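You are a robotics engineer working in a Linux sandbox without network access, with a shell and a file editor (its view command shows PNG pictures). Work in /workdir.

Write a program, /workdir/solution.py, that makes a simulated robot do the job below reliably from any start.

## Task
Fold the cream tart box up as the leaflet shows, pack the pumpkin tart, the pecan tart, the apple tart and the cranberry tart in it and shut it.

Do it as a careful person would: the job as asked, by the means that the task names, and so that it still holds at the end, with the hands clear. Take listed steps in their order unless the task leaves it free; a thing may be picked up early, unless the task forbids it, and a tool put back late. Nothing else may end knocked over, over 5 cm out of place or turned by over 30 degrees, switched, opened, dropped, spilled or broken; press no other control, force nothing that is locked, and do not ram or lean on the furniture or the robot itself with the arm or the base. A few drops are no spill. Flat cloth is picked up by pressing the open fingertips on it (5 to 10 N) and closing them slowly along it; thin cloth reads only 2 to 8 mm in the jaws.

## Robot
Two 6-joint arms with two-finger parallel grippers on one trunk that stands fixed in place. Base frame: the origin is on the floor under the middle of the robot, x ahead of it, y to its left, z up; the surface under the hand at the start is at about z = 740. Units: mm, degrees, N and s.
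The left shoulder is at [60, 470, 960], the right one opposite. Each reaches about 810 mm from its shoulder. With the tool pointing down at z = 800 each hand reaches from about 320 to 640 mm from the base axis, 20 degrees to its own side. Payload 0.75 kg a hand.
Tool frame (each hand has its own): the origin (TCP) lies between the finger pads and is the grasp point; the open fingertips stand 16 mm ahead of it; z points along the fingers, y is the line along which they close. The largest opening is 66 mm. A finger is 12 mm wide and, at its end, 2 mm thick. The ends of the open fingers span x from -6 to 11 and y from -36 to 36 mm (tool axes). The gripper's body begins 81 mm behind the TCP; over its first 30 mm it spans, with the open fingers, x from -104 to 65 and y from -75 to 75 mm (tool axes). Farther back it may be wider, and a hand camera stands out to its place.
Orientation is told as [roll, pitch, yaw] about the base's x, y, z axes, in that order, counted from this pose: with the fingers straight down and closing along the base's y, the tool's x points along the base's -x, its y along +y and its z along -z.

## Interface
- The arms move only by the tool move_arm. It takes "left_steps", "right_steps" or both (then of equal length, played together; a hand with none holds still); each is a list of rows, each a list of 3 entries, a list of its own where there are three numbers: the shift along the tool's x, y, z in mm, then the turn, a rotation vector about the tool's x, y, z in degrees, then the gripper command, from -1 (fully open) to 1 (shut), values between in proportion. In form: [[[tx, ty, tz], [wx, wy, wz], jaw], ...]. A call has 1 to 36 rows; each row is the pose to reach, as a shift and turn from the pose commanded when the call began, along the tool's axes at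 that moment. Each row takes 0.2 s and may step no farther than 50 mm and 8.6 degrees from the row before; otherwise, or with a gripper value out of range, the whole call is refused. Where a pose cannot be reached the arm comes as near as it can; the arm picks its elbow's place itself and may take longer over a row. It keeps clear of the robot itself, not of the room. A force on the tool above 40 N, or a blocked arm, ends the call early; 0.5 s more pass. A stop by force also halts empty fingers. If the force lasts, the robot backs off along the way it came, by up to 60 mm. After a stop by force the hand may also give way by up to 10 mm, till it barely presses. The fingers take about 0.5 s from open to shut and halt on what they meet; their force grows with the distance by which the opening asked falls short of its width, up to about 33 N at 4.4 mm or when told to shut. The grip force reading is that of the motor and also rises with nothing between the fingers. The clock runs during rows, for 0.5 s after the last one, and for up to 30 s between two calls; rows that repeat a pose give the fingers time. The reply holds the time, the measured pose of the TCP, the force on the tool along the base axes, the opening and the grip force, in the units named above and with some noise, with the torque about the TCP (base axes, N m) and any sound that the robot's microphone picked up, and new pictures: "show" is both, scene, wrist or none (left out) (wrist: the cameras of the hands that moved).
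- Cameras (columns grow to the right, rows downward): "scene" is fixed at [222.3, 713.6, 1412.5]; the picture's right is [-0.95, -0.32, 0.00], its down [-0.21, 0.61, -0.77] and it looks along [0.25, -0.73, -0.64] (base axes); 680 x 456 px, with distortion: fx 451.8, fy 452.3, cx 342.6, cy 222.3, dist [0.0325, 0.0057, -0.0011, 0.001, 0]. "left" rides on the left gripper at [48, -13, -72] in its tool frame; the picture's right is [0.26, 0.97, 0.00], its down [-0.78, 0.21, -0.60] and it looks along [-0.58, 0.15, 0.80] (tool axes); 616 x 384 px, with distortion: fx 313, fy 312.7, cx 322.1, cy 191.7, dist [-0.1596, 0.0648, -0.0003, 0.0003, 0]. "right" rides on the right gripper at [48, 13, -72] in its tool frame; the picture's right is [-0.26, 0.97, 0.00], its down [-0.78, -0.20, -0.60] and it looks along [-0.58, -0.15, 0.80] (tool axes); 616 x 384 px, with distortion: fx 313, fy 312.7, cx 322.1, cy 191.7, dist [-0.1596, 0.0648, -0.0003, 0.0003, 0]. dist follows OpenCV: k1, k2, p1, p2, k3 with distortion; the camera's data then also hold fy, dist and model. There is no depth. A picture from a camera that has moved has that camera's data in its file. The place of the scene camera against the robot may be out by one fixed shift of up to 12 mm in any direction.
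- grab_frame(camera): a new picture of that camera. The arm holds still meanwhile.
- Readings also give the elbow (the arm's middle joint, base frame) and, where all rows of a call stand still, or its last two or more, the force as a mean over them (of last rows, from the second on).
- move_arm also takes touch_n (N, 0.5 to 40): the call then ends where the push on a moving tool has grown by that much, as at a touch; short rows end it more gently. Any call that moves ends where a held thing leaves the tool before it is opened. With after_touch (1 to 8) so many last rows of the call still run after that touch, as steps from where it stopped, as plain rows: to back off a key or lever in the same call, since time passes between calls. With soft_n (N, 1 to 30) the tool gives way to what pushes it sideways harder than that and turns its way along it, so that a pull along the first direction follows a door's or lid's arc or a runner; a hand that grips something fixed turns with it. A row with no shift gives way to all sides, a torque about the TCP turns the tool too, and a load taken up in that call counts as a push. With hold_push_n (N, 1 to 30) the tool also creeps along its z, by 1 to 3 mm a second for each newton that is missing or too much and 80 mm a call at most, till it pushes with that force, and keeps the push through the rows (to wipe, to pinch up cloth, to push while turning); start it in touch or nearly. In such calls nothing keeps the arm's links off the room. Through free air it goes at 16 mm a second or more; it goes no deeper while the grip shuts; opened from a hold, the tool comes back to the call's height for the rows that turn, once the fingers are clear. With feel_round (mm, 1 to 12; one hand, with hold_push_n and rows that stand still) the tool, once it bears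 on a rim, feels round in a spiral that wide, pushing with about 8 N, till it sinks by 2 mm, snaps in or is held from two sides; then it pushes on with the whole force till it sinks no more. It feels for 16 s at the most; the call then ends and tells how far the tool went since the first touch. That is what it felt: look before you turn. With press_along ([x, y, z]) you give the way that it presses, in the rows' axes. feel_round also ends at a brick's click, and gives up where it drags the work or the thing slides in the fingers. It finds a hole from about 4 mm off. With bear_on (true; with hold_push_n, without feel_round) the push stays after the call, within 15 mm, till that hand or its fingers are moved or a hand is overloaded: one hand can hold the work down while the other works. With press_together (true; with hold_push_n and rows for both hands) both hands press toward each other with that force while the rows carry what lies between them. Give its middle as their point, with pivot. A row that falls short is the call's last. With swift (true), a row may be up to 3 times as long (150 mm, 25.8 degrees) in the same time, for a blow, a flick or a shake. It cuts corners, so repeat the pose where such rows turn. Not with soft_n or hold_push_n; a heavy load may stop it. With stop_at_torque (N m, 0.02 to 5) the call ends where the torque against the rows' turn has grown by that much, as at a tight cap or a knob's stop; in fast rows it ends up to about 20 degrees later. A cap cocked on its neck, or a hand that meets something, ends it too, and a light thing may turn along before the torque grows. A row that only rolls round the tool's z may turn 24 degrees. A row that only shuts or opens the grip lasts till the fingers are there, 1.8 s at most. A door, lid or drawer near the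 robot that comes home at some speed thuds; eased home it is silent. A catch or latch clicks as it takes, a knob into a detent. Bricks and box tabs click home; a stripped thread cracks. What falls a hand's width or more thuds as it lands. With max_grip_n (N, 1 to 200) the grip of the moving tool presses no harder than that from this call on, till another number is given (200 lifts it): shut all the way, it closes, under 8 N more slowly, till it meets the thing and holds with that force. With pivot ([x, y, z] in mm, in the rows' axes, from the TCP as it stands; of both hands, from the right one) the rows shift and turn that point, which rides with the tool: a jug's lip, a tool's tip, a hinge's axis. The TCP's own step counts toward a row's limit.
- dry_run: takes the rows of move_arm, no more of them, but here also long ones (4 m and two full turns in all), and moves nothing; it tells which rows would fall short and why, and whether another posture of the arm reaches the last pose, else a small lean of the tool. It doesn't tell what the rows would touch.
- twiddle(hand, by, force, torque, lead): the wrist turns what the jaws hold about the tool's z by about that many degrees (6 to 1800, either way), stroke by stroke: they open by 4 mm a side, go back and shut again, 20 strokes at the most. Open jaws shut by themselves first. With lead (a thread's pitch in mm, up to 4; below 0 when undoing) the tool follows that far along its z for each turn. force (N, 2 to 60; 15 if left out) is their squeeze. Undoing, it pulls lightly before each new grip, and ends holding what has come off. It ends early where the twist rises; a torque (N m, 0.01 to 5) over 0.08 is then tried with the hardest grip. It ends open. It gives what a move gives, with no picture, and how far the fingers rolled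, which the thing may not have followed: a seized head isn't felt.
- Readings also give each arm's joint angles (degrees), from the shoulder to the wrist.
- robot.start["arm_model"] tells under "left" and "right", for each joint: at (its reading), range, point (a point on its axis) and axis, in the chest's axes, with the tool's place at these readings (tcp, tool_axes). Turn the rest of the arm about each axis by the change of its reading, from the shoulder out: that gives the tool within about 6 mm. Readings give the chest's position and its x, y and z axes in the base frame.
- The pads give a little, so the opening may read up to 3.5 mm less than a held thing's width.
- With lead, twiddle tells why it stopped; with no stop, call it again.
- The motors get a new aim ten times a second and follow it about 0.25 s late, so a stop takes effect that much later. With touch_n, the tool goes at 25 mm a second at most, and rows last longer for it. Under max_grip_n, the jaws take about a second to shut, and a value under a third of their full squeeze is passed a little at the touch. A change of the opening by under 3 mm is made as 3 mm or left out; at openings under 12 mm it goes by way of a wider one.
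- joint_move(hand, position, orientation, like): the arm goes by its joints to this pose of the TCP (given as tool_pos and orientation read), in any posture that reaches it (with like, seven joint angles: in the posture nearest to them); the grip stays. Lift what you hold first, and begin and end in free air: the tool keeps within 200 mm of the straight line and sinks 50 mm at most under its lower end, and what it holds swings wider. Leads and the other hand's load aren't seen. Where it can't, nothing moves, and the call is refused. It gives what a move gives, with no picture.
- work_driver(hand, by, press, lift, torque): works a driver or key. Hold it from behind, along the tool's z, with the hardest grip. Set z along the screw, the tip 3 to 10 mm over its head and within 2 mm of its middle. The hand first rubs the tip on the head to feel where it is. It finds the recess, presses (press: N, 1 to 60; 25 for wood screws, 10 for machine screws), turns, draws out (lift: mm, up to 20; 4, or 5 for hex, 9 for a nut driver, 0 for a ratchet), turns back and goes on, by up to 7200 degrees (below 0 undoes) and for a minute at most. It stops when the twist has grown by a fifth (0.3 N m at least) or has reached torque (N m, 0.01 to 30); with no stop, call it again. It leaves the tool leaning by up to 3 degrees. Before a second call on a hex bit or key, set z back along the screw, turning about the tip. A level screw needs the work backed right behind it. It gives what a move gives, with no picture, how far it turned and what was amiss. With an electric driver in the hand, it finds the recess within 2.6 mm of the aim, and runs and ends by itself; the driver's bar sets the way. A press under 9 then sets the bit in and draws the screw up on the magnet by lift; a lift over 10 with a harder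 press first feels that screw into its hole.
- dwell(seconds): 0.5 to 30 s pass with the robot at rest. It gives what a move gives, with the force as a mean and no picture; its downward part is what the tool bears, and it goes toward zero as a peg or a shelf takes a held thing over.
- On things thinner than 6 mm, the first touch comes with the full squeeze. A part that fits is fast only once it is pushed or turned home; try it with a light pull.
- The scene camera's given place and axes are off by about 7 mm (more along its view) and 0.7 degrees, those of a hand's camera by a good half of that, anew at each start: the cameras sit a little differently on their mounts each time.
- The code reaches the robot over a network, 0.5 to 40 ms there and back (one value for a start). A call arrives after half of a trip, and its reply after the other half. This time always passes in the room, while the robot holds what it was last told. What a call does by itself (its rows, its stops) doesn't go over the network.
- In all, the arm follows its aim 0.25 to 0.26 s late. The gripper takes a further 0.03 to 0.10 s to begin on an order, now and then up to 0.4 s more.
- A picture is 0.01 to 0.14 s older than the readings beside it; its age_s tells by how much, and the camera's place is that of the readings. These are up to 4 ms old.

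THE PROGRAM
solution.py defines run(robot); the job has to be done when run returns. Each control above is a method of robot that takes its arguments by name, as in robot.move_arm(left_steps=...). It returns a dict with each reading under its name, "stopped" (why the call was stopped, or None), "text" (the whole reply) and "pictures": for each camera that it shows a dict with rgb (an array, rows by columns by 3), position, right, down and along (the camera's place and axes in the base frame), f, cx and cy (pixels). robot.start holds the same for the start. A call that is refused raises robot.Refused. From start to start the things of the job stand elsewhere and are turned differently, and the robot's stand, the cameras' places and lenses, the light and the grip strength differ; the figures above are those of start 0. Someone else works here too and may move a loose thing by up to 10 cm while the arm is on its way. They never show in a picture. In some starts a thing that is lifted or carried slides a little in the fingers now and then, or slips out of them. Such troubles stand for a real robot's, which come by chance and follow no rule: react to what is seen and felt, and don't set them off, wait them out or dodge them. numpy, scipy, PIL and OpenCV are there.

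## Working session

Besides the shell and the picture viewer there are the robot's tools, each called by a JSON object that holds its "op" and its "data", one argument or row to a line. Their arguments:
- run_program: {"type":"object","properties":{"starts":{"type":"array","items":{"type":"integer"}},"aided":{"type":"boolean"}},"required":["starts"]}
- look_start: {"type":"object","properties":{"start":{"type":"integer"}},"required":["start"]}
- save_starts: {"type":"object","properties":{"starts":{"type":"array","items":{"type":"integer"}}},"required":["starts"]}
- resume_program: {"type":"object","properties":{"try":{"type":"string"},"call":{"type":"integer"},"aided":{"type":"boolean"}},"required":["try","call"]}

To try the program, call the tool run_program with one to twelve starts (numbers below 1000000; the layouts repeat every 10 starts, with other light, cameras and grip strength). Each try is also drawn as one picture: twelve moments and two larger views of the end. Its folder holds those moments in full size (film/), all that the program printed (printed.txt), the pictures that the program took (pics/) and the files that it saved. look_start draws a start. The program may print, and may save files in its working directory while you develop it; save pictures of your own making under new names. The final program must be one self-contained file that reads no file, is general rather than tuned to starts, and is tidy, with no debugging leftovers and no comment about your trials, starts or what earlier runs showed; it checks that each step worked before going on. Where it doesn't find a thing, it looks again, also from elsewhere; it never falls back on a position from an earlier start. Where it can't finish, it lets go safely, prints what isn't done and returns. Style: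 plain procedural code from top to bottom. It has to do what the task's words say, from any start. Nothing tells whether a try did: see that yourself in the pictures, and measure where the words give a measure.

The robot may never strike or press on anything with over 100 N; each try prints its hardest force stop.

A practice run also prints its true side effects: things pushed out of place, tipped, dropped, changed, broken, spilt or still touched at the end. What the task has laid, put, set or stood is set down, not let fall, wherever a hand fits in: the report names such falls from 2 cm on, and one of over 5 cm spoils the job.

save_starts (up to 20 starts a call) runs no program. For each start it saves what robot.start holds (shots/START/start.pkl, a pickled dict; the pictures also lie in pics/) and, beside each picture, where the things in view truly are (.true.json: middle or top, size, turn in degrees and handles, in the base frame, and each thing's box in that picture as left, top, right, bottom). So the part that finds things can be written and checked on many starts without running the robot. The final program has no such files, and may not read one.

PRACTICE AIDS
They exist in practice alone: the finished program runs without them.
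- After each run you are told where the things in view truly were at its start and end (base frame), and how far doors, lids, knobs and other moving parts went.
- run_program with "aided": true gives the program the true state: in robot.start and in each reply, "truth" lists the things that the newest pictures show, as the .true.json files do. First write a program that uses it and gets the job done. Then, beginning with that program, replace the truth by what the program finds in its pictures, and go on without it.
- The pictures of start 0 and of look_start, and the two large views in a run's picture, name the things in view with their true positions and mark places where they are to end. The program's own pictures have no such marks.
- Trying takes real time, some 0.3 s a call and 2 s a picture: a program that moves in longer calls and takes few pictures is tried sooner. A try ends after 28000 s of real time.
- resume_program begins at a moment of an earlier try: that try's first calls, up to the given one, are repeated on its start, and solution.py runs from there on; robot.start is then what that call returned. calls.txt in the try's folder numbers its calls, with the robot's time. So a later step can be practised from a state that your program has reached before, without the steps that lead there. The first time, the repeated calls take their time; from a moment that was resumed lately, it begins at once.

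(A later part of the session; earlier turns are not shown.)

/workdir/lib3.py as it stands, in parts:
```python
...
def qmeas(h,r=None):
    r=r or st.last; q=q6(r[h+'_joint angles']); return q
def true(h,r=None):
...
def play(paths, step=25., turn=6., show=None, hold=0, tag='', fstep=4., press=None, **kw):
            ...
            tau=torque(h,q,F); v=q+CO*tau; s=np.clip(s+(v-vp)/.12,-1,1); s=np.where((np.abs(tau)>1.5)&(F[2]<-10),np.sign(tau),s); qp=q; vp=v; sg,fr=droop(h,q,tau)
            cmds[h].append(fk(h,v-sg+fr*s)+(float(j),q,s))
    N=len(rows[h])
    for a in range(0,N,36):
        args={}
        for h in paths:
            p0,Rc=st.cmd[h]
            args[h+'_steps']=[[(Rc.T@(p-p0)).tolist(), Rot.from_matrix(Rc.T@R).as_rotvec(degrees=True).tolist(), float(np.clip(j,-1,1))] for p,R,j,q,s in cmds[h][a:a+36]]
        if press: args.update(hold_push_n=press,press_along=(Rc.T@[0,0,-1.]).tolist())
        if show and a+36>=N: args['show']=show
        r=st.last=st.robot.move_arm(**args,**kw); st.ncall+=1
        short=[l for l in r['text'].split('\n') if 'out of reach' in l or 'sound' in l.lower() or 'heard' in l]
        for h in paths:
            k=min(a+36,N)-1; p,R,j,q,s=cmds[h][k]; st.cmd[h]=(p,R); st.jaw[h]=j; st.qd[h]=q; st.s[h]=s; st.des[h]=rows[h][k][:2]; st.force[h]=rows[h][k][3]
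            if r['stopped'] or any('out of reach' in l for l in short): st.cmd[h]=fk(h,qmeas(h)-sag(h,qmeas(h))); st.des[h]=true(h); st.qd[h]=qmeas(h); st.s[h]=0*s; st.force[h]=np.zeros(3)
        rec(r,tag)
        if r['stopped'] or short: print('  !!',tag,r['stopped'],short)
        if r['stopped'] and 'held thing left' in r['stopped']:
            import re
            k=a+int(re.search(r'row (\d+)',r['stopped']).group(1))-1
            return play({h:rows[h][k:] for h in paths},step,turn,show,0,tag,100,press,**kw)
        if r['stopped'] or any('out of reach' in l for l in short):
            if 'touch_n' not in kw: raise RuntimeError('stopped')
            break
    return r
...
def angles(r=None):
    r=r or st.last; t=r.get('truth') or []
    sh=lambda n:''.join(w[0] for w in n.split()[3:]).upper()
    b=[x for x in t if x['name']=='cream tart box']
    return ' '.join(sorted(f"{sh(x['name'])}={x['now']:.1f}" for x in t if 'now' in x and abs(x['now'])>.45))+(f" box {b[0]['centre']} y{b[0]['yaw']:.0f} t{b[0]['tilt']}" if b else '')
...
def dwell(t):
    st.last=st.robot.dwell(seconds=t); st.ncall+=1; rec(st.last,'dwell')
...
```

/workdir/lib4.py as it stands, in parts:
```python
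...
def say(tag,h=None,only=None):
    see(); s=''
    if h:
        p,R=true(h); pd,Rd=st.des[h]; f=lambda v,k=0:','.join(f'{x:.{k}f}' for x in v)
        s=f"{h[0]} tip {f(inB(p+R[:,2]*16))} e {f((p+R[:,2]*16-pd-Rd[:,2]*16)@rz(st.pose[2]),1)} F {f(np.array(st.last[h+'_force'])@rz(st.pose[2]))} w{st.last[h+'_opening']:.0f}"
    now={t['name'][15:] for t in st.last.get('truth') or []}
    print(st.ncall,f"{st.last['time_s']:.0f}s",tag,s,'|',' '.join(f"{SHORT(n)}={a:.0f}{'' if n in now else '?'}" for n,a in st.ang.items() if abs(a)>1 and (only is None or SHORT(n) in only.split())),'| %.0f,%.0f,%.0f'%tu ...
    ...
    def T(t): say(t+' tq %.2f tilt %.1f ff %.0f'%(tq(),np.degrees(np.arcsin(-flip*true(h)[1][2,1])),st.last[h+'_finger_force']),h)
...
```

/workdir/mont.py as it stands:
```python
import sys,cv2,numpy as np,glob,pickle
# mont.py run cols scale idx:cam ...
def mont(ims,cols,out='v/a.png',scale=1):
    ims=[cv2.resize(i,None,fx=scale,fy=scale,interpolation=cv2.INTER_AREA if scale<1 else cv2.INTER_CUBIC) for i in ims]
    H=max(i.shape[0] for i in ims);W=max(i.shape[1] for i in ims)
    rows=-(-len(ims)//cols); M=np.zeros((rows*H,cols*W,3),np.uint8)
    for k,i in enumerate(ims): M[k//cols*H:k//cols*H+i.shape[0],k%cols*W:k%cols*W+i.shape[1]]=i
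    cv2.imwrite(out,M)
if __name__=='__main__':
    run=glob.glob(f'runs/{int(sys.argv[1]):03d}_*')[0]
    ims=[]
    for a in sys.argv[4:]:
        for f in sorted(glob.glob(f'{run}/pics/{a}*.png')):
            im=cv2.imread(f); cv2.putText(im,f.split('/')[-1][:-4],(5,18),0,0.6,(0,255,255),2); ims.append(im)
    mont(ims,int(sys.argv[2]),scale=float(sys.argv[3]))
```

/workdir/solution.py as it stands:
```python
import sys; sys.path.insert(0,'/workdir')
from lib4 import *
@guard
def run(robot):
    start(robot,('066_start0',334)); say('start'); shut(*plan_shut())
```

```bash
mkdir -p /workdir/src; cd /workdir; cat > src/a_arm.py <<'E'
"""Fold the tart box, pack the four tarts in it and shut it.

The arms are first calibrated on the flat blank. After that a model of the box (its place and
its hinge angles) is fitted to the hand cameras' pictures around every step. The steps are laid
out in the box's own frame and given to whichever hand reaches them; the other one holds the box.
Units: mm, degrees, N.
"""
import itertools
import re
from types import SimpleNamespace

import cv2
import numpy as np
from scipy.optimize import least_squares
from scipy.spatial.transform import Rotation

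TABLE = 740.0
X, Y, Z = np.eye(3)
NO_FORCE = np.zeros(3)
HANDS = ('left', 'right')
OTHER = {'left': 'right', 'right': 'left'}
MIRROR = {'left': -1, 'right': 1}

job = SimpleNamespace()     # the robot, its last reply and what is known of the things
arm = {}                    # each arm's calibration and what it was last told


class Trouble(Exception):
    """A step did not go as planned."""


# ---------------------------------------------------------------- geometry

def unit(v):
    return np.asarray(v, float) / np.linalg.norm(v, axis=-1, keepdims=True)


def turn(axis, degrees):
    """Rotation matrix, or a stack of them, about a unit axis."""
    x, y, z = axis
    K = np.array([[0, -z, y], [z, 0, -x], [-y, x, 0]])
    a = np.radians(np.asarray(degrees, float))[..., None, None]
    return np.eye(3) + np.sin(a) * K + (1 - np.cos(a)) * (K @ K)


def spin(vector):
    return Rotation.from_rotvec(vector, degrees=True).as_matrix()


def spin_of(R):
    return Rotation.from_matrix(R).as_rotvec(degrees=True)


def tool_axes(z, y):
    """Axes of a tool that points along z and closes as nearly along y as it can."""
    z = unit(z)
    y = unit(y - z * np.dot(y, z))
    return np.column_stack([np.cross(y, z), y, z])


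def block(R, t, low, high):
    """A solid block as axes, middle and half sizes."""
    low, high = np.array(low, float), np.array(high, float)
    return R, t + R @ ((low + high) / 2), (high - low) / 2


def distance(points, blocks):
    """Distance of each point from the nearest block, negative inside."""
    nearest = np.full(points.shape[:-1], 1e3)
    for R, middle, half in blocks:
        d = np.abs((points - middle) @ R) - half
        outside = np.sqrt((np.maximum(d, 0) ** 2).sum(-1))
        nearest = np.minimum(nearest, outside + np.minimum(d.max(-1), 0))
    return nearest


# ---------------------------------------------------------------- the arms

DOWN = np.diag([-1.0, 1.0, -1.0])
SHOULDER = {'left': np.array([60, 470, 960.0]), 'right': np.array([60, -470, 960.0])}
UPPER_ARM, FOREARM, HAND = np.array([60, 0, 300.0]), 300.0, 199.8
JOINT_LOW = np.array([-175, -104, 2, -175, -105, -175.0])
JOINT_HIGH = np.array([175, 70, 178, 175, 126, 175.0])
PLATFORM = block(np.eye(3), np.zeros(3), (-300, -900, 795), (190, 900, 832))
OPEN = 66.0


def chain(hand, q):
    """Joint axes, elbow, wrist and tool axes at these joint angles."""
    q, s = np.moveaxis(np.asarray(q, float), -1, 0), MIRROR[hand]
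    A = turn(Z, s * q[0]) @ turn(Y, q[1])
    B = A @ turn(Y, q[2])
    C = B @ turn(Z, s * q[3])
    R = C @ turn(Y, q[4]) @ turn(Z, s * q[5])
    elbow = SHOULDER[hand] + A @ UPPER_ARM
    axes = (s * Z, A[..., 1], A[..., 1], s * B[..., 2], C[..., 1], s * R[..., 2])
    return axes, elbow, elbow + B[..., 2] * FOREARM, R


def forward(hand, q):
    _, _, wrist, R = chain(hand, q)
    return wrist + R[..., 2] * HAND, R


def tool_pose(hand, q):
    p, R = forward(hand, q)
    return p + arm[hand].shift, R


def inverse(hand, p, R):
    """Joint angles for tool poses in both wrist postures (first axis), and the room left to the limits."""
    s, upper = MIRROR[hand], np.linalg.norm(UPPER_ARM)
    bend = np.degrees(np.arctan2(UPPER_ARM[0], UPPER_ARM[2]))
    w = p - arm[hand].shift - R[..., 2] * HAND - SHOULDER[hand]
    reach = np.linalg.norm(w, axis=-1)
    e = np.arccos(np.clip((reach ** 2 - upper ** 2 - FOREARM ** 2) / (2 * upper * FOREARM), -1, 1))
    q1 = s * np.degrees(np.arctan2(w[..., 1], w[..., 0]))
    q2 = np.degrees(np.arctan2(np.hypot(w[..., 0], w[..., 1]), w[..., 2])
                    - np.arctan2(FOREARM * np.sin(e), upper + FOREARM * np.cos(e))) - bend
    q3 = np.degrees(e) + bend
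    M = turn(Y, -q2 - q3) @ turn(Z, -s * q1) @ R
    q4 = s * np.degrees(np.arctan2(M[..., 1, 2], M[..., 0, 2]))
    q5 = np.degrees(np.arccos(np.clip(M[..., 2, 2], -1, 1)))
    q6 = s * np.degrees(np.arctan2(M[..., 2, 1], -M[..., 2, 0]))
    q = np.array([np.stack([q1, q2, q3, q4, q5, q6], -1),
                  np.stack([q1, q2, q3, q4 % 360 - 180, -q5, q6 % 360 - 180], -1)])
    read = q - arm[hand].offset
    limits = np.minimum(read - JOINT_LOW, JOINT_HIGH - read).min(-1)
    return q, np.minimum(np.minimum(603 - reach, 1.5 * (q5 - 12)), 3 * (limits - 1))


def nearest_joints(hand, p, R, near):
    q, room = inverse(hand, p, R)
    k = np.abs(q - near).sum(-1).argmin()
    return q[k], room[k]


def read_joints(hand):
    return np.delete(np.asarray(job.reply[hand + '_joint angles'], float), 2)


def joints(hand):
    return read_joints(hand) + arm[hand].offset


def measured(hand):
    return tool_pose(hand, joints(hand))


def joint_torque(hand, q, loads):
    """Torques (N m) from forces given as (point, force, number of joints that bear it)."""
    axes, elbow, wrist, _ = chain(hand, q)
    pivots = (SHOULDER[hand], SHOULDER[hand], elbow, wrist, wrist, wrist)
    return sum(np.einsum('ij,ij->i', axes, np.cross(point - np.array(pivots), force)) * (np.arange(6) < n)
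               for point, force, n in loads) / 1000


def weight_torque(hand, q):
    _, elbow, wrist, R = chain(hand, q)
    return joint_torque(hand, q, [(0.35 * SHOULDER[hand] + 0.65 * elbow, -7.85 * Z, 2),
                                  ((elbow + wrist) / 2, -7.36 * Z, 3), (wrist + R @ [-8, 0, 80], -7.85 * Z, 6)])


def push_torque(hand, q, force):
    p, R = forward(hand, q)
    return joint_torque(hand, q, [(p + 16 * R[:, 2], force, 6)])


COMPLIANCE = np.array([0.65, 0.125, 0.14, 0.4, 0.3, 0.5])
SAG, SAG_AT_REST = np.array([0, 0.137, 0.11, 1.0, 0.4, 0]), np.array([0, 0.18, 0, 0, 0, 0])
DRAG, DRAG_BY_LOAD = np.array([0.12, 0.17, 0, 0.15, 0.25, 0.2]), np.array([0, 0.092, 0.13, 0, 0, 0])


def motor_pose(hand, q, slide, force=NO_FORCE):
    """The pose to ask for so that the soft joints come to q, sliding this way and pushing so hard."""
    weight, push = weight_torque(hand, q), push_torque(hand, q, force)
    friction = DRAG + DRAG_BY_LOAD * np.abs(weight - push)
    lead = COMPLIANCE * push - SAG * weight - SAG_AT_REST + friction * slide
    return forward(hand, q - arm[hand].offset + lead)


def take_up(hand):
    """Go on from where the arm really is."""
    a = arm[hand]
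    a.q, a.slide, a.force = joints(hand), np.zeros(6), NO_FORCE
    a.p, a.R = measured(hand)
    a.sent = motor_pose(hand, a.q, a.slide)


def keep(reply):
    job.reply = reply
    job.clicks += sum(line.count('click') for line in reply['text'].lower().split('\n') if 'heard' in line)
    return reply


def wait(seconds):
    keep(job.robot.dwell(seconds=seconds))


def opening(hand):
    return job.reply[hand + '_opening']


def move(hand, way, step=25.0, degrees=6.0, rest=0, newtons=4.0, **options):
    """Move through waypoints (place, axes, opening, force); what is left out or None stays as it is."""
    a, rows = arm[hand], []
    last = (a.p, a.R, a.width, a.force)
    for point in way:
        point = [old if new is None else np.asarray(new, float) for new, old in zip((*point, None, None, None), last)]
        twist = spin_of(last[1].T @ point[1])
        count = max(1, int(np.ceil(max(np.linalg.norm(point[0] - last[0]) / step, np.linalg.norm(twist) / degrees,
                                       np.linalg.norm(point[3] - last[3]) / newtons) - 1e-6)))
        for t in np.arange(1, count + 1) / count:
            p, _, width, force = (old + t * (new - old) for new, old in zip(point, last))
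            rows.append((p, last[1] @ spin(twist * t), float(width), force))
        last = point
    rows += rows[-1:] * rest
    while rows:
        states, q, slide = [], a.q, a.slide
        wound = q + COMPLIANCE * push_torque(hand, q, a.force)
        for p, R, width, force in rows[:36]:
            before, (q, room) = q, nearest_joints(hand, p, R, q)
            if (room < -3 and abs(q[4]) > 12) or np.abs(q - before).max() > 60:
                raise Trouble(f'the {hand} arm does not reach')
            push = push_torque(hand, q, force)
            slide = np.clip(slide + (q + COMPLIANCE * push - wound) / 0.12, -1, 1)
            slide = np.where((np.abs(push) > 1.5) & (force[2] < -10), np.sign(push), slide)
            wound = q + COMPLIANCE * push
            states.append(dict(p=p, R=R, width=width, force=force, q=q, slide=slide,
                               sent=motor_pose(hand, q, slide, force)))
        p0, R0 = a.sent
        steps = [[((s['sent'][0] - p0) @ R0).tolist(), spin_of(R0.T @ s['sent'][1]).tolist(),
                  float(np.clip(1 - 2 * s['width'] / OPEN, -1, 1))] for s in states]
        if 'hold_push_n' in options:
            options['press_along'] = (-Z @ R0).tolist()
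        reply = keep(job.robot.move_arm(**{hand + '_steps': steps}, **options))
        vars(a).update(states[-1])
        done = len(states)
        if reply['stopped'] or 'out of reach' in reply['text']:
            take_up(hand)
            if 'held thing left' not in (reply['stopped'] or ''):
                raise Trouble(f'the {hand} arm was stopped: {reply["stopped"]}')
            job.slips += 1
            done = int(re.search(r'row (\d+)', reply['stopped']).group(1))
        rows = rows[done:]


def grip(hand, width, rest=0, **options):
    move(hand, [(None, None, width)], rest=rest, **options)


def shift(hand, by, **options):
    move(hand, [(arm[hand].p + by,)], **options)


def swing(hand, q):
    """Go to these joint angles by one joint move."""
    a = arm[hand]
    slide = np.sign(q - joints(hand))
    p, R = motor_pose(hand, q, slide)
    reply = keep(job.robot.joint_move(
        hand=hand, position=p.tolist(), like=np.insert(q - a.offset, 2, 0).tolist(),
        orientation=Rotation.from_matrix(R @ DOWN).as_euler('xyz', degrees=True).tolist()))
    if reply['stopped'] or np.abs(joints(hand) - q).max() > 6:
        take_up(hand)
        raise Trouble(f'the {hand} arm did not get there: {reply["stopped"]}')
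    a.sent, a.q, a.slide, a.force = (p, R), q, slide, NO_FORCE
    a.p, a.R = tool_pose(hand, q)


# ---------------------------------------------------------------- the hand's shape and free air

HAND_BLOCKS = (((-20, -76, -97), (20, 76, -71)), ((-32, -36, -200), (32, 36, -95)),
               ((-112, -22, -135), (-20, 22, -88)), ((20, -35, -100), (65, 35, -68)))
HAND_BALLS = np.array([(0, y, -84, 24) for y in (-58, -29, 0, 29, 58)] + [(0, 0, z, 43) for z in (-118, -158, -198)]
                      + [(-48, 0, -112, 32), (-88, 0, -112, 32), (44, -14, -84, 27), (44, 14, -84, 27)], float)
FINGER_BALLS = np.array([(2, 2, 9, 8), (2, 5, -6, 12), (1, 8, -26, 17), (0, 10, -52, 19)], float)


def crust(low, high):
    grid = [np.linspace(a, b, int(np.ceil((b - a) / 22)) + 1) for a, b in zip(low, high)]
    points = np.stack(np.meshgrid(*grid), -1).reshape(-1, 3)
    return points[((points == low) | (points == high)).sum(1) >= 2]


HAND_POINTS = np.vstack([crust(*b) for b in HAND_BLOCKS])


def finger_points(width, side=0):
    """Points on the edges of one finger (side 1 or -1) or of both (0)."""
    if not side:
        return np.vstack([finger_points(width, 1), finger_points(width, -1)])
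    depth = np.array([0, 1, 2, 3, 4, 5.5, 7, 8.5, 10, 12, 14, 16, 18, 20, 23, 25, 28, 31, 34, 37, 40, 45, 50, 60, 72, 85])
    taper = np.minimum(depth, 45)
    return np.vstack([np.column_stack([x, side * (width / 2 + y), 16 - depth])
                      for x in (-3 - 0.31 * taper, 8 + 0.22 * taper) for y in (0 * taper, 2 + 0.38 * taper)])


def fingertip(width, side):
    return np.array([2.5, side * width / 2, 16])


def hand_balls(p, R, width):
    """Middles and radii of balls that fill the hand."""
    finger = FINGER_BALLS + [0, width / 2, 0, 0]
    balls = np.vstack([HAND_BALLS, finger, finger * [1, -1, 1, 1]])
    return p[..., None, :] + balls[:, :3] @ np.swapaxes(R, -1, -2), balls[:, 3]


def arm_balls(hand, q, width):
    _, elbow, wrist, R = chain(hand, q)
    middles, radii = hand_balls(wrist + R[..., 2] * HAND, R, width)
    forearm = np.stack([wrist + t * (elbow - wrist) for t in (0.2, 0.4, 0.6, 0.8, 1)], -2)
    return np.concatenate([middles, forearm], -2) + arm[hand].shift, np.r_[radii, [42] * 5]


def ball_gap(balls, others):
    """Least gap between each set of balls and one other set."""
    (a, ra), (b, rb) = balls, others
    squared = (a ** 2).sum(-1)[..., None] + (b ** 2).sum(-1) - 2 * a @ b.T
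    return (np.sqrt(np.maximum(squared, 0)) - ra[:, None] - rb).min((-1, -2))


def air(hand, q, other=True):
    """Gap between the arm at these joint angles and everything else."""
    middles, radii = balls = arm_balls(hand, q, arm[hand].width)
    gap = (np.minimum(distance(middles, job.room + box_blocks()), middles[..., 2] - TABLE) - radii).min(-1)
    if other:
        gap = np.minimum(gap, ball_gap(balls, arm_balls(OTHER[hand], joints(OTHER[hand]), arm[OTHER[hand]].width)))
    return gap


def between(q0, q1, count=21):
    return np.linspace(q0, q1, count, axis=-2)


def route(hand, goal):
    """Joint angles to go through so that the arm gets to the goal through free air, or None."""
    start = joints(hand)
    need = min(30, air(hand, start) - 2, air(hand, goal) - 2)
    if air(hand, goal) < 5:
        return None
    if air(hand, between(start, goal)).min() >= need:
        return [goal]
    random = np.random.default_rng(0)
    for spread in (0.5, 1, 2):
        noise = random.normal(size=(150, 6)) * [15, 12, 15, 30, 25, 30] * spread - [0, 8, 0, 0, 0, 0]
        for first, second in ((0.5, 0.5), (0, 1)):
            stops = [np.clip(start + t * (goal - start) + noise, JOINT_LOW + 8, JOINT_HIGH - 8) for t in (first, second)]
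            legs = [between(a, b, 13) for a, b in zip([start] + stops, stops + [goal])]
            fine = air(hand, np.concatenate(legs, -2)).min(-1) >= need
            fine &= np.all([(np.abs(q[:, 4]) > 15) & (q[:, 2] > 25) for q in stops], 0)
            if fine.any():
                k = np.where(fine, np.abs(noise).sum(1), np.inf).argmin()
                return [q[k] for q in stops[:1 + (first != second)]] + [goal]
    return None


def parked(hand):
    s = -MIRROR[hand]
    return inverse(hand, np.array([330, s * 340, 1020.0]), tool_axes([0.3, -0.2 * s, -1], [0.5 * s, 1, 0]))[0][0]


def travel(hand, goal):
    """Go to these joint angles through free air; the other arm gives way unless it holds the box."""
    other = OTHER[hand]
    stops = route(hand, goal)
    if job.holder != other and (stops is None or len(stops) > 2):
        for q in route(other, parked(other)) or []:
            fly(other, q)
        stops = route(hand, goal)
    if stops is None:
        raise Trouble(f'no free way for the {hand} arm')
    for q in stops:
        fly(hand, q)


def fly(hand, q):
    """A joint move, in two parts where the tool would swing wide or low."""
    path = between(joints(hand), q)
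    p = forward(hand, path)[0]
    if np.linalg.norm(p - np.linspace(p[0], p[-1], len(p)), axis=1).max() > 150 or p[:, 2].min() < p[[0, -1], 2].min() - 35:
        middle = path[7:14]
        fly(hand, middle[np.abs(middle[:, 4]).clip(0, 30).argmax()])
        fly(hand, q)
    else:
        swing(hand, q)
E
cat > src/b_box.py <<'E'


# ---------------------------------------------------------------- the box

SIDES = ('left side', 'right side')
FRONT = ('front wall', 'wall top', 'inner wall')
LID = ('back wall', 'lid', 'lid flap')
WINGS = ('left lid wing', 'right lid wing')
FRONT_EARS = ('left front ear', 'right front ear')
BACK_EARS = ('left back ear', 'right back ear')
CARD = 1.5                  # half the card's thickness


def cut_blank():
    """The panels of the flat blank: x runs across it, y toward the lid, from the middle of the floor."""
    panels = {}

    def add(name, parent, hinge, outward, outline):
        outline = np.array([(x, y, 0.0) for x, y in outline])
        if np.cross(outline, np.roll(outline, -1, 0))[:, 2].sum() < 0:
            outline = outline[::-1]
        panels[name] = SimpleNamespace(parent=parent, hinge=np.array([*hinge, 0.0]), outline=outline,
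                                       outward=np.array([*outward, 0.0]), axis=np.cross([*outward, 0.0], Z))

    def both(half):
        return half + [(-x, y) for x, y in half[::-1]]

    add('floor', None, (0, 0), (0, 1), both([(81.5, -81.5), (81.5, 81.5)]))
    add('front wall', 'floor', (0, -81.5), (0, -1), both([(82.7, -81.5), (82.7, -132.5)]))
    add('wall top', 'front wall', (0, -132.5), (0, -1), both([(78.5, -132.5), (78.5, -138.7)]))
    add('inner wall', 'wall top', (0, -138.7), (0, -1), both([(78.5, -138.7), (75.6, -187.2)]))
    add('back wall', 'floor', (0, 81.5), (0, 1), both([(81.4, 81.5), (81.4, 134)]))
    add('lid', 'back wall', (0, 134), (0, 1), both([(77.7, 134), (77.7, 286)]))
    add('lid flap', 'lid', (0, 286), (0, 1), both([(72.5, 286), (60.5, 328.9)]))
    side = ((81.5, -78), (132.2, -78), (132.2, 78), (81.5, 78))
    ear = ((84.5, 78), (130.3, 78), (130.3, 117.1), (120.3, 137.2), (84.5, 137.2))
    wing = ((77.7, 139.5), (85.8, 141.6), (94.9, 147.6), (106.3, 161.2), (119.8, 186.2), (119.9, 262.7), (77.7, 279.4))
    for s, name in ((-1, 'left'), (1, 'right')):
        add(f'{name} side', 'floor', (s * 81.5, 0), (s, 0), [(s * x, y) for x, y in side])
        for t, end in ((-1, 'front'), (1, 'back')):
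            add(f'{name} {end} ear', f'{name} side', (s * 107, t * 78), (0, t), [(s * x, t * y) for x, y in ear])
        add(f'{name} lid wing', 'lid', (s * 77.7, 215), (s, 0), [(s * x, y) for x, y in wing])
    return panels


PANELS = cut_blank()


def folded(angles):
    """For each panel, the turn and shift that take it from the flat blank to its place in the box's frame."""
    places = {'floor': (np.eye(3), CARD * Z)}
    for name, panel in list(PANELS.items())[1:]:
        R, t = places[panel.parent]
        Q = turn(panel.axis, angles[name])
        places[name] = (R @ Q, t + R @ (panel.hinge - Q @ panel.hinge))
    return places


def panel_blocks(angles, without=()):
    return [block(R, t, PANELS[name].outline.min(0) - CARD * Z, PANELS[name].outline.max(0) + CARD * Z)
            for name, (R, t) in folded(angles).items() if name not in without]


def frame(pose):
    """Axes and origin of a frame that stands on the table at (x, y, yaw)."""
    pose = np.asarray(pose, float)
    return turn(Z, pose[..., 2]), pose * [1, 1, 0] + TABLE * Z


def box_blocks():
    if job.pose is None:
        return []
    Q, t = frame(job.pose)
    return [(Q @ R, t + Q @ middle, half) for R, middle, half in panel_blocks(job.angles)]
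E
cat > dev.py <<'E'
# development wrapper: logs all calls; not part of the final program
import sys, pickle, copy, time, traceback, numpy as np
np.set_printoptions(suppress=True,precision=1,linewidth=170)
class Proxy:
    def __init__(s,robot,G,n=0):
        s.r=robot; s.G=G; s.start=robot.start; s.Refused=robot.Refused; s.n=n; s.tag=''; s.things={}; s.fresh=set()
        s.f=open('log.pkl','wb'); s.note(robot.start,'start',{}); s.t0=time.time()
    def note(s,r,name,kw):
        if r.get('truth'):
            s.fresh={t['name'] for t in r['truth']}
            for t in r['truth']: s.things[t['name']]=t
        job=s.G['job']; d=dict(n=s.n,call=name,kw=kw,tag=s.tag,r=r)
        if r.get('pictures'): d['job']=s.snap(); d['things']=copy.deepcopy(s.things)
        pickle.dump(d,s.f); s.f.flush()
    def snap(s):
        return copy.deepcopy(({k:v for k,v in vars(s.G['job']).items() if k not in ('robot','reply','cache')},{h:vars(a) for h,a in s.G['arm'].items()}))
    def mark(s,name):
        pickle.dump(dict(n=s.n,call='mark',tag=name,job=s.snap(),things=copy.deepcopy(s.things),r={}),s.f); s.f.flush()
    def __getattr__(s,name):
        def call(**kw):
            r=getattr(s.r,name)(**kw); s.n+=1; s.note(r,name,kw); return r
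        return call
def load(run):
    import glob
    if isinstance(run,int): run=glob.glob(f'/workdir/runs/{run:03d}_*')[0]
    out=[]
    with open(run+'/log.pkl','rb') as f:
        while True:
            try: out.append(pickle.load(f))
            except EOFError: return out
def restore(G,d):
    from types import SimpleNamespace
    j,a=copy.deepcopy(d['job']); vars(G['job']).update(j); G['job'].cache={}
    for h in a: G['arm'][h]=SimpleNamespace(**a[h])
def guarded(f,G):
    def run(robot):
        sys.stdout=open('out.txt','w',buffering=1)
        t=time.time(); c=time.process_time(); P=Proxy(robot,G)
        try: f(P)
        except Exception: traceback.print_exc(file=sys.stdout)
        print('calls',P.n,'robot s',G['job'].reply['time_s'],'real s %.0f cpu %.0f'%(time.time()-t,time.process_time()-c),time.strftime('%H:%M:%S',time.gmtime(t)))
    return run
E
cat > build.sh <<'E'
#!/bin/bash
# build.sh [dev tail file]
cd /workdir; cat src/[a-z]_*.py > main.py; cp main.py solution.py
if [ -n "$1" ]; then cat $1 >> solution.py; fi
E
chmod +x build.sh
cat > tail_survey.py <<'E'

import sys; sys.path.insert(0,'/workdir')
import dev
def begin(robot):
    job.robot, job.reply, job.clicks, job.slips, job.holder, job.pose = robot, robot.start, 0, 0, None, None
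    job.angles=dict.fromkeys(PANELS,0.); job.room=[PLATFORM]
    for h in HANDS:
        arm[h]=SimpleNamespace(offset=np.zeros(6),shift=np.zeros(3),width=OPEN); take_up(h)
        pic=robot.start['pictures'][h]; p,R=forward(h,read_joints(h))
        U,_,V=np.linalg.svd(np.column_stack([pic['right'],pic['down'],pic['along']]))
        arm[h].mount=((pic['position']-p)@R,R.T@U@V)
def aimed(h,target,R,dist,row=-.26):
    c,C=arm[h].mount
    return np.asarray(target)-R@(c+dist*unit(C@[0,row,1]))
def survey(robot):
    begin(robot)
    b=robot.things['cream tart box']; job.pose=np.array([*b['centre'][:2],b['yaw']],float); Q,t=frame(job.pose)
    job.room.append(block(np.eye(3),np.zeros(3),(600,-600,740),(900,600,1010)))
    for h in HANDS:
        travel(OTHER[h],parked(OTHER[h])); s=-MIRROR[h]
        robot.tag='over'
        for y,lean in ((130,15),(60,40)):
            R=turn(Y,-lean)@turn(X,-s*10)@DOWN; q,room=inverse(h,np.array([300+lean*1.5,s*y,1060.]),R); print(room)
            travel(h,q[0]); job.reply=dict(job.reply); robot.grab_frame(camera=h)
        Qs=[]
        for roll,(lean,az),dist,v in itertools.product(range(0,360,30),[(0,0)]+[(28,a) for a in range(0,360,45)],(240,320),(0,90)):
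            R=turn(turn(Z,az)[:,0],lean)@turn(Z,roll)@DOWN; p=aimed(h,t+Q@[0,v,0],R,dist,-.15)
            q,room=inverse(h,p,R)
            if room[0]>20 and p[2]>TABLE+110: Qs.append(q[0])
        Qs=np.array(Qs); Qs=Qs[air(h,Qs)>40]; print(len(Qs))
        W=np.array([3,3,2,1.5,2,.7]); ch=[Qs[np.abs((Qs-np.median(Qs,0))*W).sum(1).argmin()]]
        while len(ch)<13: ch.append(Qs[np.linalg.norm((Qs[:,None]-np.array(ch))*W,axis=2).min(1).argmax()])
        robot.tag='cal'
        while ch:
            q=ch.pop(int(np.argmin([np.abs(c-joints(h)).max() for c in ch])))
            try: travel(h,q)
            except (Trouble,robot.Refused) as e: print('skip',e); continue
            print(h,q,np.round(joints(h)-q,2),job.reply['time_s']); robot.grab_frame(camera=h)
    travel(h,parked(h)); robot.grab_frame(camera='scene')
run=dev.guarded(survey,globals())
E
./build.sh tail_survey.py; python -c "import solution"
```

```text
(no output)
```

{"op": "run_program", "data": {
  "starts": [1,5,8,13],
  "aided": true
}}

```text
start 1: the program ran to its end; ended at 51 s after 64 calls; force stops 0; side effects: none; picture: runs/069_start1/film.png
truly, at the start (base frame, mm): cream tart box middle [472.0, 46.0, 741.0], turned -2.0 degrees; pumpkin tart middle [427.0, -244.0, 762.0], turned -94.0 degrees; cream tart box inside top [472.0, 47.0, 743.0], turned -2.0 degrees; pecan tart middle [422.0, -330.0, 762.0], turned -54.0 degrees; apple tart middle [523.0, -250.0, 762.0], turned -14.0 degrees; cranberry tart middle [517.0, -336.0, 762.0], turned 26.0 degrees; serving board middle [472.0, -290.0, 746.0], turned -94.0 degrees; cream tart box inner wall middle [465.0, -119.0, 741.0], turned to -0.0 degrees (shut 90.0, open 0.0); cream tart box left front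 ear middle [361.0, -58.0, 741.0], turned to -0.0 degrees (shut 90.0, open 0.0); cream tart box left side middle [364.0, 50.0, 741.0], turned to -0.0 degrees (shut 90.0, open 0.0); cream tart box wall top middle [466.0, -91.0, 741.0], turned to -0.0 degrees (shut 90.0, open 0.0); cream tart box front wall middle [467.0, -62.0, 741.0], turned to -0.0 degrees (shut 90.0, open 0.0); cream tart box left back ear middle [369.0, 156.0, 741.0], turned to 0.0 degrees (shut 90.0, open 0.0); cream tart box right front ear middle [574.0, -66.0, 741.0], turned to -0.0 degrees (shut 90.0, open 0.0); cream tart box back wall middle [476.0, 153.0, 741.0], turned to -0.0 degrees (shut 90.0, open 0.0); cream tart box left lid wing middle [383.0, 262.0, 741.0], turned to 0.0 degrees (shut 90.0, open 0.0)
truly, at the end (base frame, mm): cream tart box middle [472.0, 46.0, 741.0], turned -2.0 degrees; pumpkin tart middle [427.0, -244.0, 762.0], turned -94.0 degrees; cream tart box inside top [472.0, 47.0, 743.0], turned -2.0 degrees; pecan tart middle [422.0, -330.0, 762.0], turned -54.0 degrees; apple tart middle [523.0, -250.0, 762.0], turned -14.0 degrees; cranberry tart middle [517.0, -336.0, 762.0], turned 26.0 degrees; cream tart box left lid wing middle [383.0, 262.0, 741.0], turned to 0.0 degrees (shut 90.0, open 0.0); serving board middle [472.0, -290.0, 746.0], turned -94.0 degrees; cream tart box lid flap middle [483.0, 352.0, 741.0], turned to 0.0 degrees (shut 90.0, open 0.0); cream tart box lid middle [480.0, 255.0, 741.0], turned to 0.0 degrees (shut 90.0, open 0.0); cream tart box left back ear middle [369.0, 156.0, 741.0], turned to 0.0 degrees (shut 90.0, open 0.0); cream tart box back wall middle [476.0, 153.0, 741.0], turned to -0.0 degrees (shut 90.0, open 0.0); cream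 tart box inner wall middle [465.0, -119.0, 741.0], turned to -0.0 degrees (shut 90.0, open 0.0); cream tart box right lid wing middle [576.0, 254.0, 741.0], turned to 0.0 degrees (shut 90.0, open 0.0); cream tart box wall top middle [466.0, -91.0, 741.0], turned to -0.0 degrees (shut 90.0, open 0.0); cream tart box left front ear middle [361.0, -58.0, 741.0], turned to -0.0 degrees (shut 90.0, open 0.0)
truly, parts that move: cream tart box inner wall turns from 90 (shut) to 0 (open) degrees: -0 at the start, -0 to -0 on the way, -0 at the end; cream tart box left front ear turns from 90 (shut) to 0 (open) degrees: -0 at the start, -0 to -0 on the way, -0 at the end; cream tart box left side turns from 90 (shut) to 0 (open) degrees: -0 at the start, -0 to -0 on the way, -0 at the end; cream tart box wall top turns from 90 (shut) to 0 (open) degrees: -0 at the start, -0 to -0 on the way, -0 at the end; cream tart box front wall turns from 90 (shut) to 0 (open) degrees: -0 at the start, -0 to -0 on the way, -0 at the end; cream tart box left back ear turns from 90 (shut) to 0 (open) degrees: 0 at the start, 0 to 0 on the way, 0 at the end; cream tart box right front ear turns from 90 (shut) to 0 (open) degrees: -0 at the start, -0 to -0 on the way, -0 at the end; cream tart box back wall turns from 90 (shut) to 0 (open) degrees: -0 at the start, -0 to -0 on the way, -0 at the end

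start 5: the program ran to its end; ended at 60 s after 65 calls; force stops 0; side effects: none; picture: runs/069_start5/film.png
truly, at the start (base frame, mm): cream tart box middle [314.0, 139.0, 741.0], turned 15.0 degrees; pumpkin tart middle [510.0, -91.0, 762.0], turned -43.0 degrees; cream tart box inside top [314.0, 140.0, 743.0], turned 15.0 degrees; pecan tart middle [573.0, -149.0, 762.0], turned -3.0 degrees; apple tart middle [575.0, -20.0, 762.0], turned 37.0 degrees; cranberry tart middle [638.0, -78.0, 762.0], turned 77.0 degrees; cream tart box inner wall middle [358.0, -20.0, 741.0], turned to 0.0 degrees (shut 90.0, open 0.0); cream tart box wall top middle [350.0, 7.0, 741.0], turned to -0.0 degrees (shut 90.0, open 0.0); cream tart box front wall middle [342.0, 35.0, 741.0], turned to -0.0 degrees (shut 90.0, open 0.0); serving board middle [574.0, -85.0, 746.0], turned -43.0 degrees; cream tart box right side middle [417.0, 167.0, 741.0], turned to -0.0 degrees (shut 90.0, open 0.0); cream tart box left front ear middle [239.0, 7.0, 741.0], turned to -0.0 degrees (shut 90.0, open 0.0); cream tart box right front ear middle [446.0, 63.0, 741.0], turned to -0.0 degrees (shut 90.0, open 0.0); cream tart box back wall middle [286.0, 242.0, 741.0], turned to -0.0 degrees (shut 90.0, open 0.0); cream tart box left side middle [211.0, 110.0, 741.0], turned to -0.0 degrees (shut 90.0, open 0.0); cream tart box right back ear middle [389.0, 270.0, 741.0], turned to 0.0 degrees (shut 90.0, open 0.0)
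truly, at the end (base frame, mm): cream tart box middle [314.0, 139.0, 741.0], turned 15.0 degrees; pumpkin tart middle [510.0, -91.0, 762.0], turned -43.0 degrees; cream tart box inside top [314.0, 140.0, 743.0], turned 15.0 degrees; pecan tart middle [573.0, -149.0, 762.0], turned -3.0 degrees; apple tart middle [575.0, -20.0, 762.0], turned 37.0 degrees; cranberry tart middle [638.0, -78.0, 762.0], turned 77.0 degrees; cream tart box right lid wing middle [351.0, 369.0, 741.0], turned to 0.0 degrees (shut 90.0, open 0.0); cream tart box lid middle [259.0, 340.0, 741.0], turned to 0.0 degrees (shut 90.0, open 0.0); cream tart box right back ear middle [389.0, 270.0, 741.0], turned to 0.0 degrees (shut 90.0, open 0.0); cream tart box back wall middle [286.0, 242.0, 741.0], turned to -0.0 degrees (shut 90.0, open 0.0); cream tart box lid flap middle [233.0, 434.0, 741.0], turned to 0.0 degrees (shut 90.0, open 0.0); cream tart box left lid wing middle [165.0, 318.0, 741.0], turned to 0.0 degrees (shut 90.0, open 0.0); box leaflet middle [606.0, 402.0, 873.0], turned -57.0 degrees; cream tart box right side middle [417.0, 167.0, 741.0], turned to -0.0 degrees (shut 90.0, open 0.0); cream tart box left back ear middle [183.0, 213.0, 741.0], turned to 0.0 degrees (shut 90.0, open 0.0); cream tart box left side middle [211.0, 110.0, 741.0], turned to -0.0 degrees (shut 90.0, open 0.0)
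truly, parts that move: cream tart box inner wall turns from 90 (shut) to 0 (open) degrees: 0 at the start, 0 to 0 on the way, 0 at the end; cream tart box wall top turns from 90 (shut) to 0 (open) degrees: -0 at the start, -0 to -0 on the way, -0 at the end; cream tart box front wall turns from 90 (shut) to 0 (open) degrees: -0 at the start, -0 to -0 on the way, -0 at the end; cream tart box right side turns from 90 (shut) to 0 (open) degrees: -0 at the start, -0 to -0 on the way, -0 at the end; cream tart box left front ear turns from 90 (shut) to 0 (open) degrees: -0 at the start, -0 to -0 on the way, -0 at the end; cream tart box right front ear turns from 90 (shut) to 0 (open) degrees: -0 at the start, -0 to -0 on the way, -0 at the end; cream tart box back wall turns from 90 (shut) to 0 (open) degrees: -0 at the start, -0 to -0 on the way, -0 at the end; cream tart box left side turns from 90 (shut) to 0 (open) degrees: -0 at the start, -0 to -0 on the way, -0 at the end

start 8: the program ran to its end; ended at 56 s after 64 calls; force stops 0; side effects: none; picture: runs/069_start8/film.png
truly, at the start (base frame, mm): cream tart box middle [424.0, 154.0, 741.0], turned 67.0 degrees; pumpkin tart middle [530.0, -94.0, 762.0], turned -49.0 degrees; cream tart box inside top [422.0, 155.0, 743.0], turned 67.0 degrees; pecan tart middle [587.0, -159.0, 762.0], turned -9.0 degrees; apple tart middle [602.0, -31.0, 762.0], turned 31.0 degrees; cranberry tart middle [659.0, -95.0, 762.0], turned 71.0 degrees; cream tart box left front ear middle [482.0, 14.0, 741.0], turned to -0.0 degrees (shut 90.0, open 0.0); cream tart box left side middle [383.0, 55.0, 741.0], turned to -0.0 degrees (shut 90.0, open 0.0); serving board middle [595.0, -95.0, 746.0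], turned -49.0 degrees; cream tart box back wall middle [325.0, 195.0, 741.0], turned to -0.0 degrees (shut 90.0, open 0.0); cream tart box left back ear middle [284.0, 96.0, 741.0], turned to 0.0 degrees (shut 90.0, open 0.0); cream tart box lid middle [230.0, 235.0, 741.0], turned to 0.0 degrees (shut 90.0, open 0.0); cream tart box left lid wing middle [190.0, 147.0, 741.0], turned to 0.0 degrees (shut 90.0, open 0.0); cream tart box right back ear middle [366.0, 294.0, 741.0], turned to 0.0 degrees (shut 90.0, open 0.0); cream tart box right side middle [465.0, 253.0, 741.0], turned to -0.0 degrees (shut 90.0, open 0.0); cream tart box right lid wing middle [264.0, 325.0, 741.0], turned to 0.0 degrees (shut 90.0, open 0.0)
truly, at the end (base frame, mm): cream tart box middle [424.0, 154.0, 741.0], turned 67.0 degrees; pumpkin tart middle [530.0, -94.0, 762.0], turned -49.0 degrees; cream tart box inside top [422.0, 155.0, 743.0], turned 67.0 degrees; pecan tart middle [587.0, -159.0, 762.0], turned -9.0 degrees; apple tart middle [602.0, -31.0, 762.0], turned 31.0 degrees; cranberry tart middle [659.0, -95.0, 762.0], turned 71.0 degrees; cream tart box right back ear middle [366.0, 294.0, 741.0], turned to 0.0 degrees (shut 90.0, open 0.0); cream tart box right lid wing middle [264.0, 325.0, 741.0], turned to 0.0 degrees (shut 90.0, open 0.0); cream tart box lid middle [230.0, 235.0, 741.0], turned to 0.0 degrees (shut 90.0, open 0.0); cream tart box back wall middle [325.0, 195.0, 741.0], turned to -0.0 degrees (shut 90.0, open 0.0); cream tart box right side middle [465.0, 253.0, 741.0], turned to -0.0 degrees (shut 90.0, open 0.0); cream tart box lid flap middle [140.0, 272.0, 741.0], turned to 0.0 degrees (shut 90.0, open 0.0); box leaflet middle [626.0, 359.0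, 873.0], turned -55.0 degrees; cream tart box left lid wing middle [190.0, 147.0, 741.0], turned to 0.0 degrees (shut 90.0, open 0.0); cream tart box left back ear middle [284.0, 96.0, 741.0], turned to 0.0 degrees (shut 90.0, open 0.0); cream tart box right front ear middle [564.0, 212.0, 741.0], turned to -0.0 degrees (shut 90.0, open 0.0)
truly, parts that move: cream tart box left front ear turns from 90 (shut) to 0 (open) degrees: -0 at the start, -0 to -0 on the way, -0 at the end; cream tart box left side turns from 90 (shut) to 0 (open) degrees: -0 at the start, -0 to -0 on the way, -0 at the end; cream tart box back wall turns from 90 (shut) to 0 (open) degrees: -0 at the start, -0 to -0 on the way, -0 at the end; cream tart box left back ear turns from 90 (shut) to 0 (open) degrees: 0 at the start, 0 to 0 on the way, 0 at the end; cream tart box lid turns from 90 (shut) to 0 (open) degrees: 0 at the start, 0 to 0 on the way, 0 at the end; cream tart box left lid wing turns from 90 (shut) to 0 (open) degrees: 0 at the start, 0 to 0 on the way, 0 at the end; cream tart box right back ear turns from 90 (shut) to 0 (open) degrees: 0 at the start, 0 to 0 on the way, 0 at the end; cream tart box right side turns from 90 (shut) to 0 (open) degrees: -0 at the start, -0 to -0 on the way, -0 at the end

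start 13: the program ran to its end; ended at 56 s after 64 calls; force stops 0; side effects: none; picture: runs/069_start13/film.png
truly, at the start (base frame, mm): cream tart box middle [424.0, 103.0, 741.0], turned 24.0 degrees; pumpkin tart middle [367.0, -231.0, 762.0], turned -102.0 degrees; cream tart box inside top [423.0, 105.0, 743.0], turned 24.0 degrees; pecan tart middle [349.0, -315.0, 762.0], turned -62.0 degrees; apple tart middle [461.0, -252.0, 762.0], turned -22.0 degrees; cranberry tart middle [442.0, -336.0, 762.0], turned 18.0 degrees; serving board middle [405.0, -283.0, 746.0], turned -102.0 degrees; cream tart box left side middle [326.0, 59.0, 741.0], turned to -0.0 degrees (shut 90.0, open 0.0); cream tart box left front ear middle [371.0, -39.0, 741.0], turned to -0.0 degrees (shut 90.0, open 0.0); cream tart box left back ear middle [282.0, 156.0, 741.0], turned to 0.0 degrees (shut 90.0, open 0.0); cream tart box front wall middle [468.0, 5.0, 741.0], turned to -0.0 degrees (shut 90.0, open 0.0); cream tart box wall top middle [480.0, -21.0, 741.0], turned to -0.0 degrees (shut 90.0, open 0.0); cream tart box back wall middle [379.0, 201.0, 741.0], turned to -0.0 degrees (shut 90.0, open 0.0); cream tart box inner wall middle [492.0, -47.0, 741.0], turned to -0.0 degrees (shut 90.0, open 0.0); cream tart box left lid wing middle [248.0, 256.0, 741.0], turned to 0.0 degrees (shut 90.0, open 0.0); cream tart box right side middle [521.0, 147.0, 741.0], turned to -0.0 degrees (shut 90.0, open 0.0)
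truly, at the end (base frame, mm): cream tart box middle [424.0, 103.0, 741.0], turned 24.0 degrees; pumpkin tart middle [367.0, -231.0, 762.0], turned -102.0 degrees; cream tart box inside top [423.0, 105.0, 743.0], turned 24.0 degrees; pecan tart middle [349.0, -315.0, 762.0], turned -62.0 degrees; apple tart middle [461.0, -252.0, 762.0], turned -22.0 degrees; cranberry tart middle [442.0, -336.0, 762.0], turned 18.0 degrees; cream tart box lid middle [337.0, 294.0, 741.0], turned to 0.0 degrees (shut 90.0, open 0.0); cream tart box lid flap middle [297.0, 382.0, 741.0], turned to 0.0 degrees (shut 90.0, open 0.0); serving board middle [405.0, -283.0, 746.0], turned -102.0 degrees; cream tart box right lid wing middle [424.0, 337.0, 741.0], turned to 0.0 degrees (shut 90.0, open 0.0); cream tart box left lid wing middle [248.0, 256.0, 741.0], turned to 0.0 degrees (shut 90.0, open 0.0); cream tart box back wall middle [379.0, 201.0, 741.0], turned to -0.0 degrees (shut 90.0, open 0.0); cream tart box right back ear middle [477.0, 245.0, 741.0], turned to 0.0 degrees (shut 90.0, open 0.0); cream tart box left back ear middle [282.0, 156.0, 741.0], turned to 0.0 degrees (shut 90.0, open 0.0); cream tart box right side middle [521.0, 147.0, 741.0], turned to -0.0 degrees (shut 90.0, open 0.0); cream tart box left side middle [326.0, 59.0, 741.0], turned to -0.0 degrees (shut 90.0, open 0.0)
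truly, parts that move: cream tart box left side turns from 90 (shut) to 0 (open) degrees: -0 at the start, -0 to -0 on the way, -0 at the end; cream tart box left front ear turns from 90 (shut) to 0 (open) degrees: -0 at the start, -0 to -0 on the way, -0 at the end; cream tart box left back ear turns from 90 (shut) to 0 (open) degrees: 0 at the start, 0 to 0 on the way, 0 at the end; cream tart box front wall turns from 90 (shut) to 0 (open) degrees: -0 at the start, -0 to -0 on the way, -0 at the end; cream tart box wall top turns from 90 (shut) to 0 (open) degrees: -0 at the start, -0 to -0 on the way, -0 at the end; cream tart box back wall turns from 90 (shut) to 0 (open) degrees: -0 at the start, -0 to -0 on the way, -0 at the end; cream tart box inner wall turns from 90 (shut) to 0 (open) degrees: -0 at the start, -0 to -0 on the way, -0 at the end; cream tart box left lid wing turns from 90 (shut) to 0 (open) degrees: 0 at the start, 0 to 0 on the way, 0 at the end
```

```bash
cd /workdir; for r in $(ls -d runs/* | tail -4); do echo $r; tail -n 4 $r/out.txt; grep -c skip $r/out.txt; done
```

```text
runs/069_start1
right [ 37.6  22.   97.8  30.8  46.6 -41.2] [-0.2  0.2 -0.5  0.1  0.3  0.3] 45.4
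right [  41.5   25.5   84.9    2.5   41.7 -109.9] [-0.   0.1  0.  -0.1 -0.3  0.1] 47.0
right [  47.3   41.1   49.8   -1.2   61.1 -162.3] [ 0.2 -0.   0.3 -0.1 -0.   0.2] 48.4
calls 64 robot s 51.1 real s 90 cpu 1 00:46:08
0
runs/069_start13
right [  45.1   49.7   48.2   21.8   63.2 -111.6] [-0.3  0.1  0.1 -0.   0.   0.1] 48.0
right [ 37.1  33.4  80.8  28.5  51.7 -98. ] [-0.   0.2 -0.3 -0.   0.2  0. ] 49.5
right [ 65.8  51.8  46.8 -11.7  55.5 130.2] [ 0.1 -0.   0.1 -0.2 -0.   0.1] 53.1
calls 64 robot s 55.6 real s 96 cpu 1 00:46:08
0
runs/069_start5
right [  54.1   45.    64.4   21.3   49.3 -136.8] [ 0.  -0.1  0.1  0.   0.1  0.2] 51.0
right [  71.3   50.1   47.3  -14.2   57.9 -163.8] [ 0.1  0.  -0.1  0.3  0.1  0. ] 52.4
right [ 61.8  52.3  43.3  14.8  60.2 147.1] [-0.1  0.2 -0.3  0.2 -0.1 -0.4] 57.1
calls 65 robot s 59.8 real s 103 cpu 1 00:46:08
0
runs/069_start8
right [ 41.5  39.8  69.2  25.6  54.5 -90.5] [-0.2  0.   0.   0.  -0.1 -0. ] 50.0
right [ 69.6  47.4  43.6 -26.6  79.6 -47.7] [ 0.2  0.4 -0.6  0.1  0.4 -0.4] 51.8
right [ 83.2  49.1  45.3 -28.   83.   -3.9] [ 0.3  0.2  0.1 -0.2  0.1 -0.3] 53.2
calls 64 robot s 55.5 real s 95 cpu 1 00:46:04
0
```

```bash
cd /workdir; cat > m.py <<'E'
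import sys,cv2,glob,numpy as np,dev
from mont import mont
# m.py run cols scale [call numbers | tags]
run=glob.glob(f'runs/{sys.argv[1]}*')[0]; cols=int(sys.argv[2]); scale=float(sys.argv[3]); rest=sys.argv[4:]; ims=[]
for d in dev.load(run):
    for c,p in (d['r'].get('pictures') or {}).items():
        if not rest or str(d['n']) in rest or d['tag'] in rest or any('-' in x and int(x.split('-')[0])<=d['n']<=int(x.split('-')[1]) for x in rest):
            im=np.ascontiguousarray(p['rgb'][...,::-1]); cv2.putText(im,f"{d['n']} {c} {d['tag']}",(5,22),0,.8,(0,255,255),2); ims.append(im)
mont(ims,cols,scale=scale); print(len(ims))
E
python m.py 069_start5 6 .5 over cal; python - <<'E'
import dev,glob
for r in sorted(glob.glob('runs/069*')):
    for d in dev.load(r):
        t=[x for x in d['r'].get('truth') or [] if 'leaf' in x['name']]
        if t: print(r,t[0]); break
E
```

```text
31
runs/069_start1 {'name': 'box leaflet', 'centre': [716.0, 89.0, 873.0], 'size': [420.0, 193.0, 265.0], 'yaw': -91.0, 'tilt': 0, 'foot_top_z': [740.0, 1005.0]}
runs/069_start13 {'name': 'box leaflet', 'centre': [727.0, 171.0, 873.0], 'size': [420.0, 193.0, 265.0], 'yaw': -76.0, 'tilt': 0, 'foot_top_z': [740.0, 1005.0]}
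runs/069_start5 {'name': 'box leaflet', 'centre': [606.0, 402.0, 873.0], 'size': [420.0, 193.0, 265.0], 'yaw': -57.0, 'tilt': 0, 'foot_top_z': [740.0, 1005.0]}
runs/069_start8 {'name': 'box leaflet', 'centre': [626.0, 359.0, 873.0], 'size': [420.0, 193.0, 265.0], 'yaw': -55.0, 'tilt': 0, 'foot_top_z': [740.0, 1005.0]}
```

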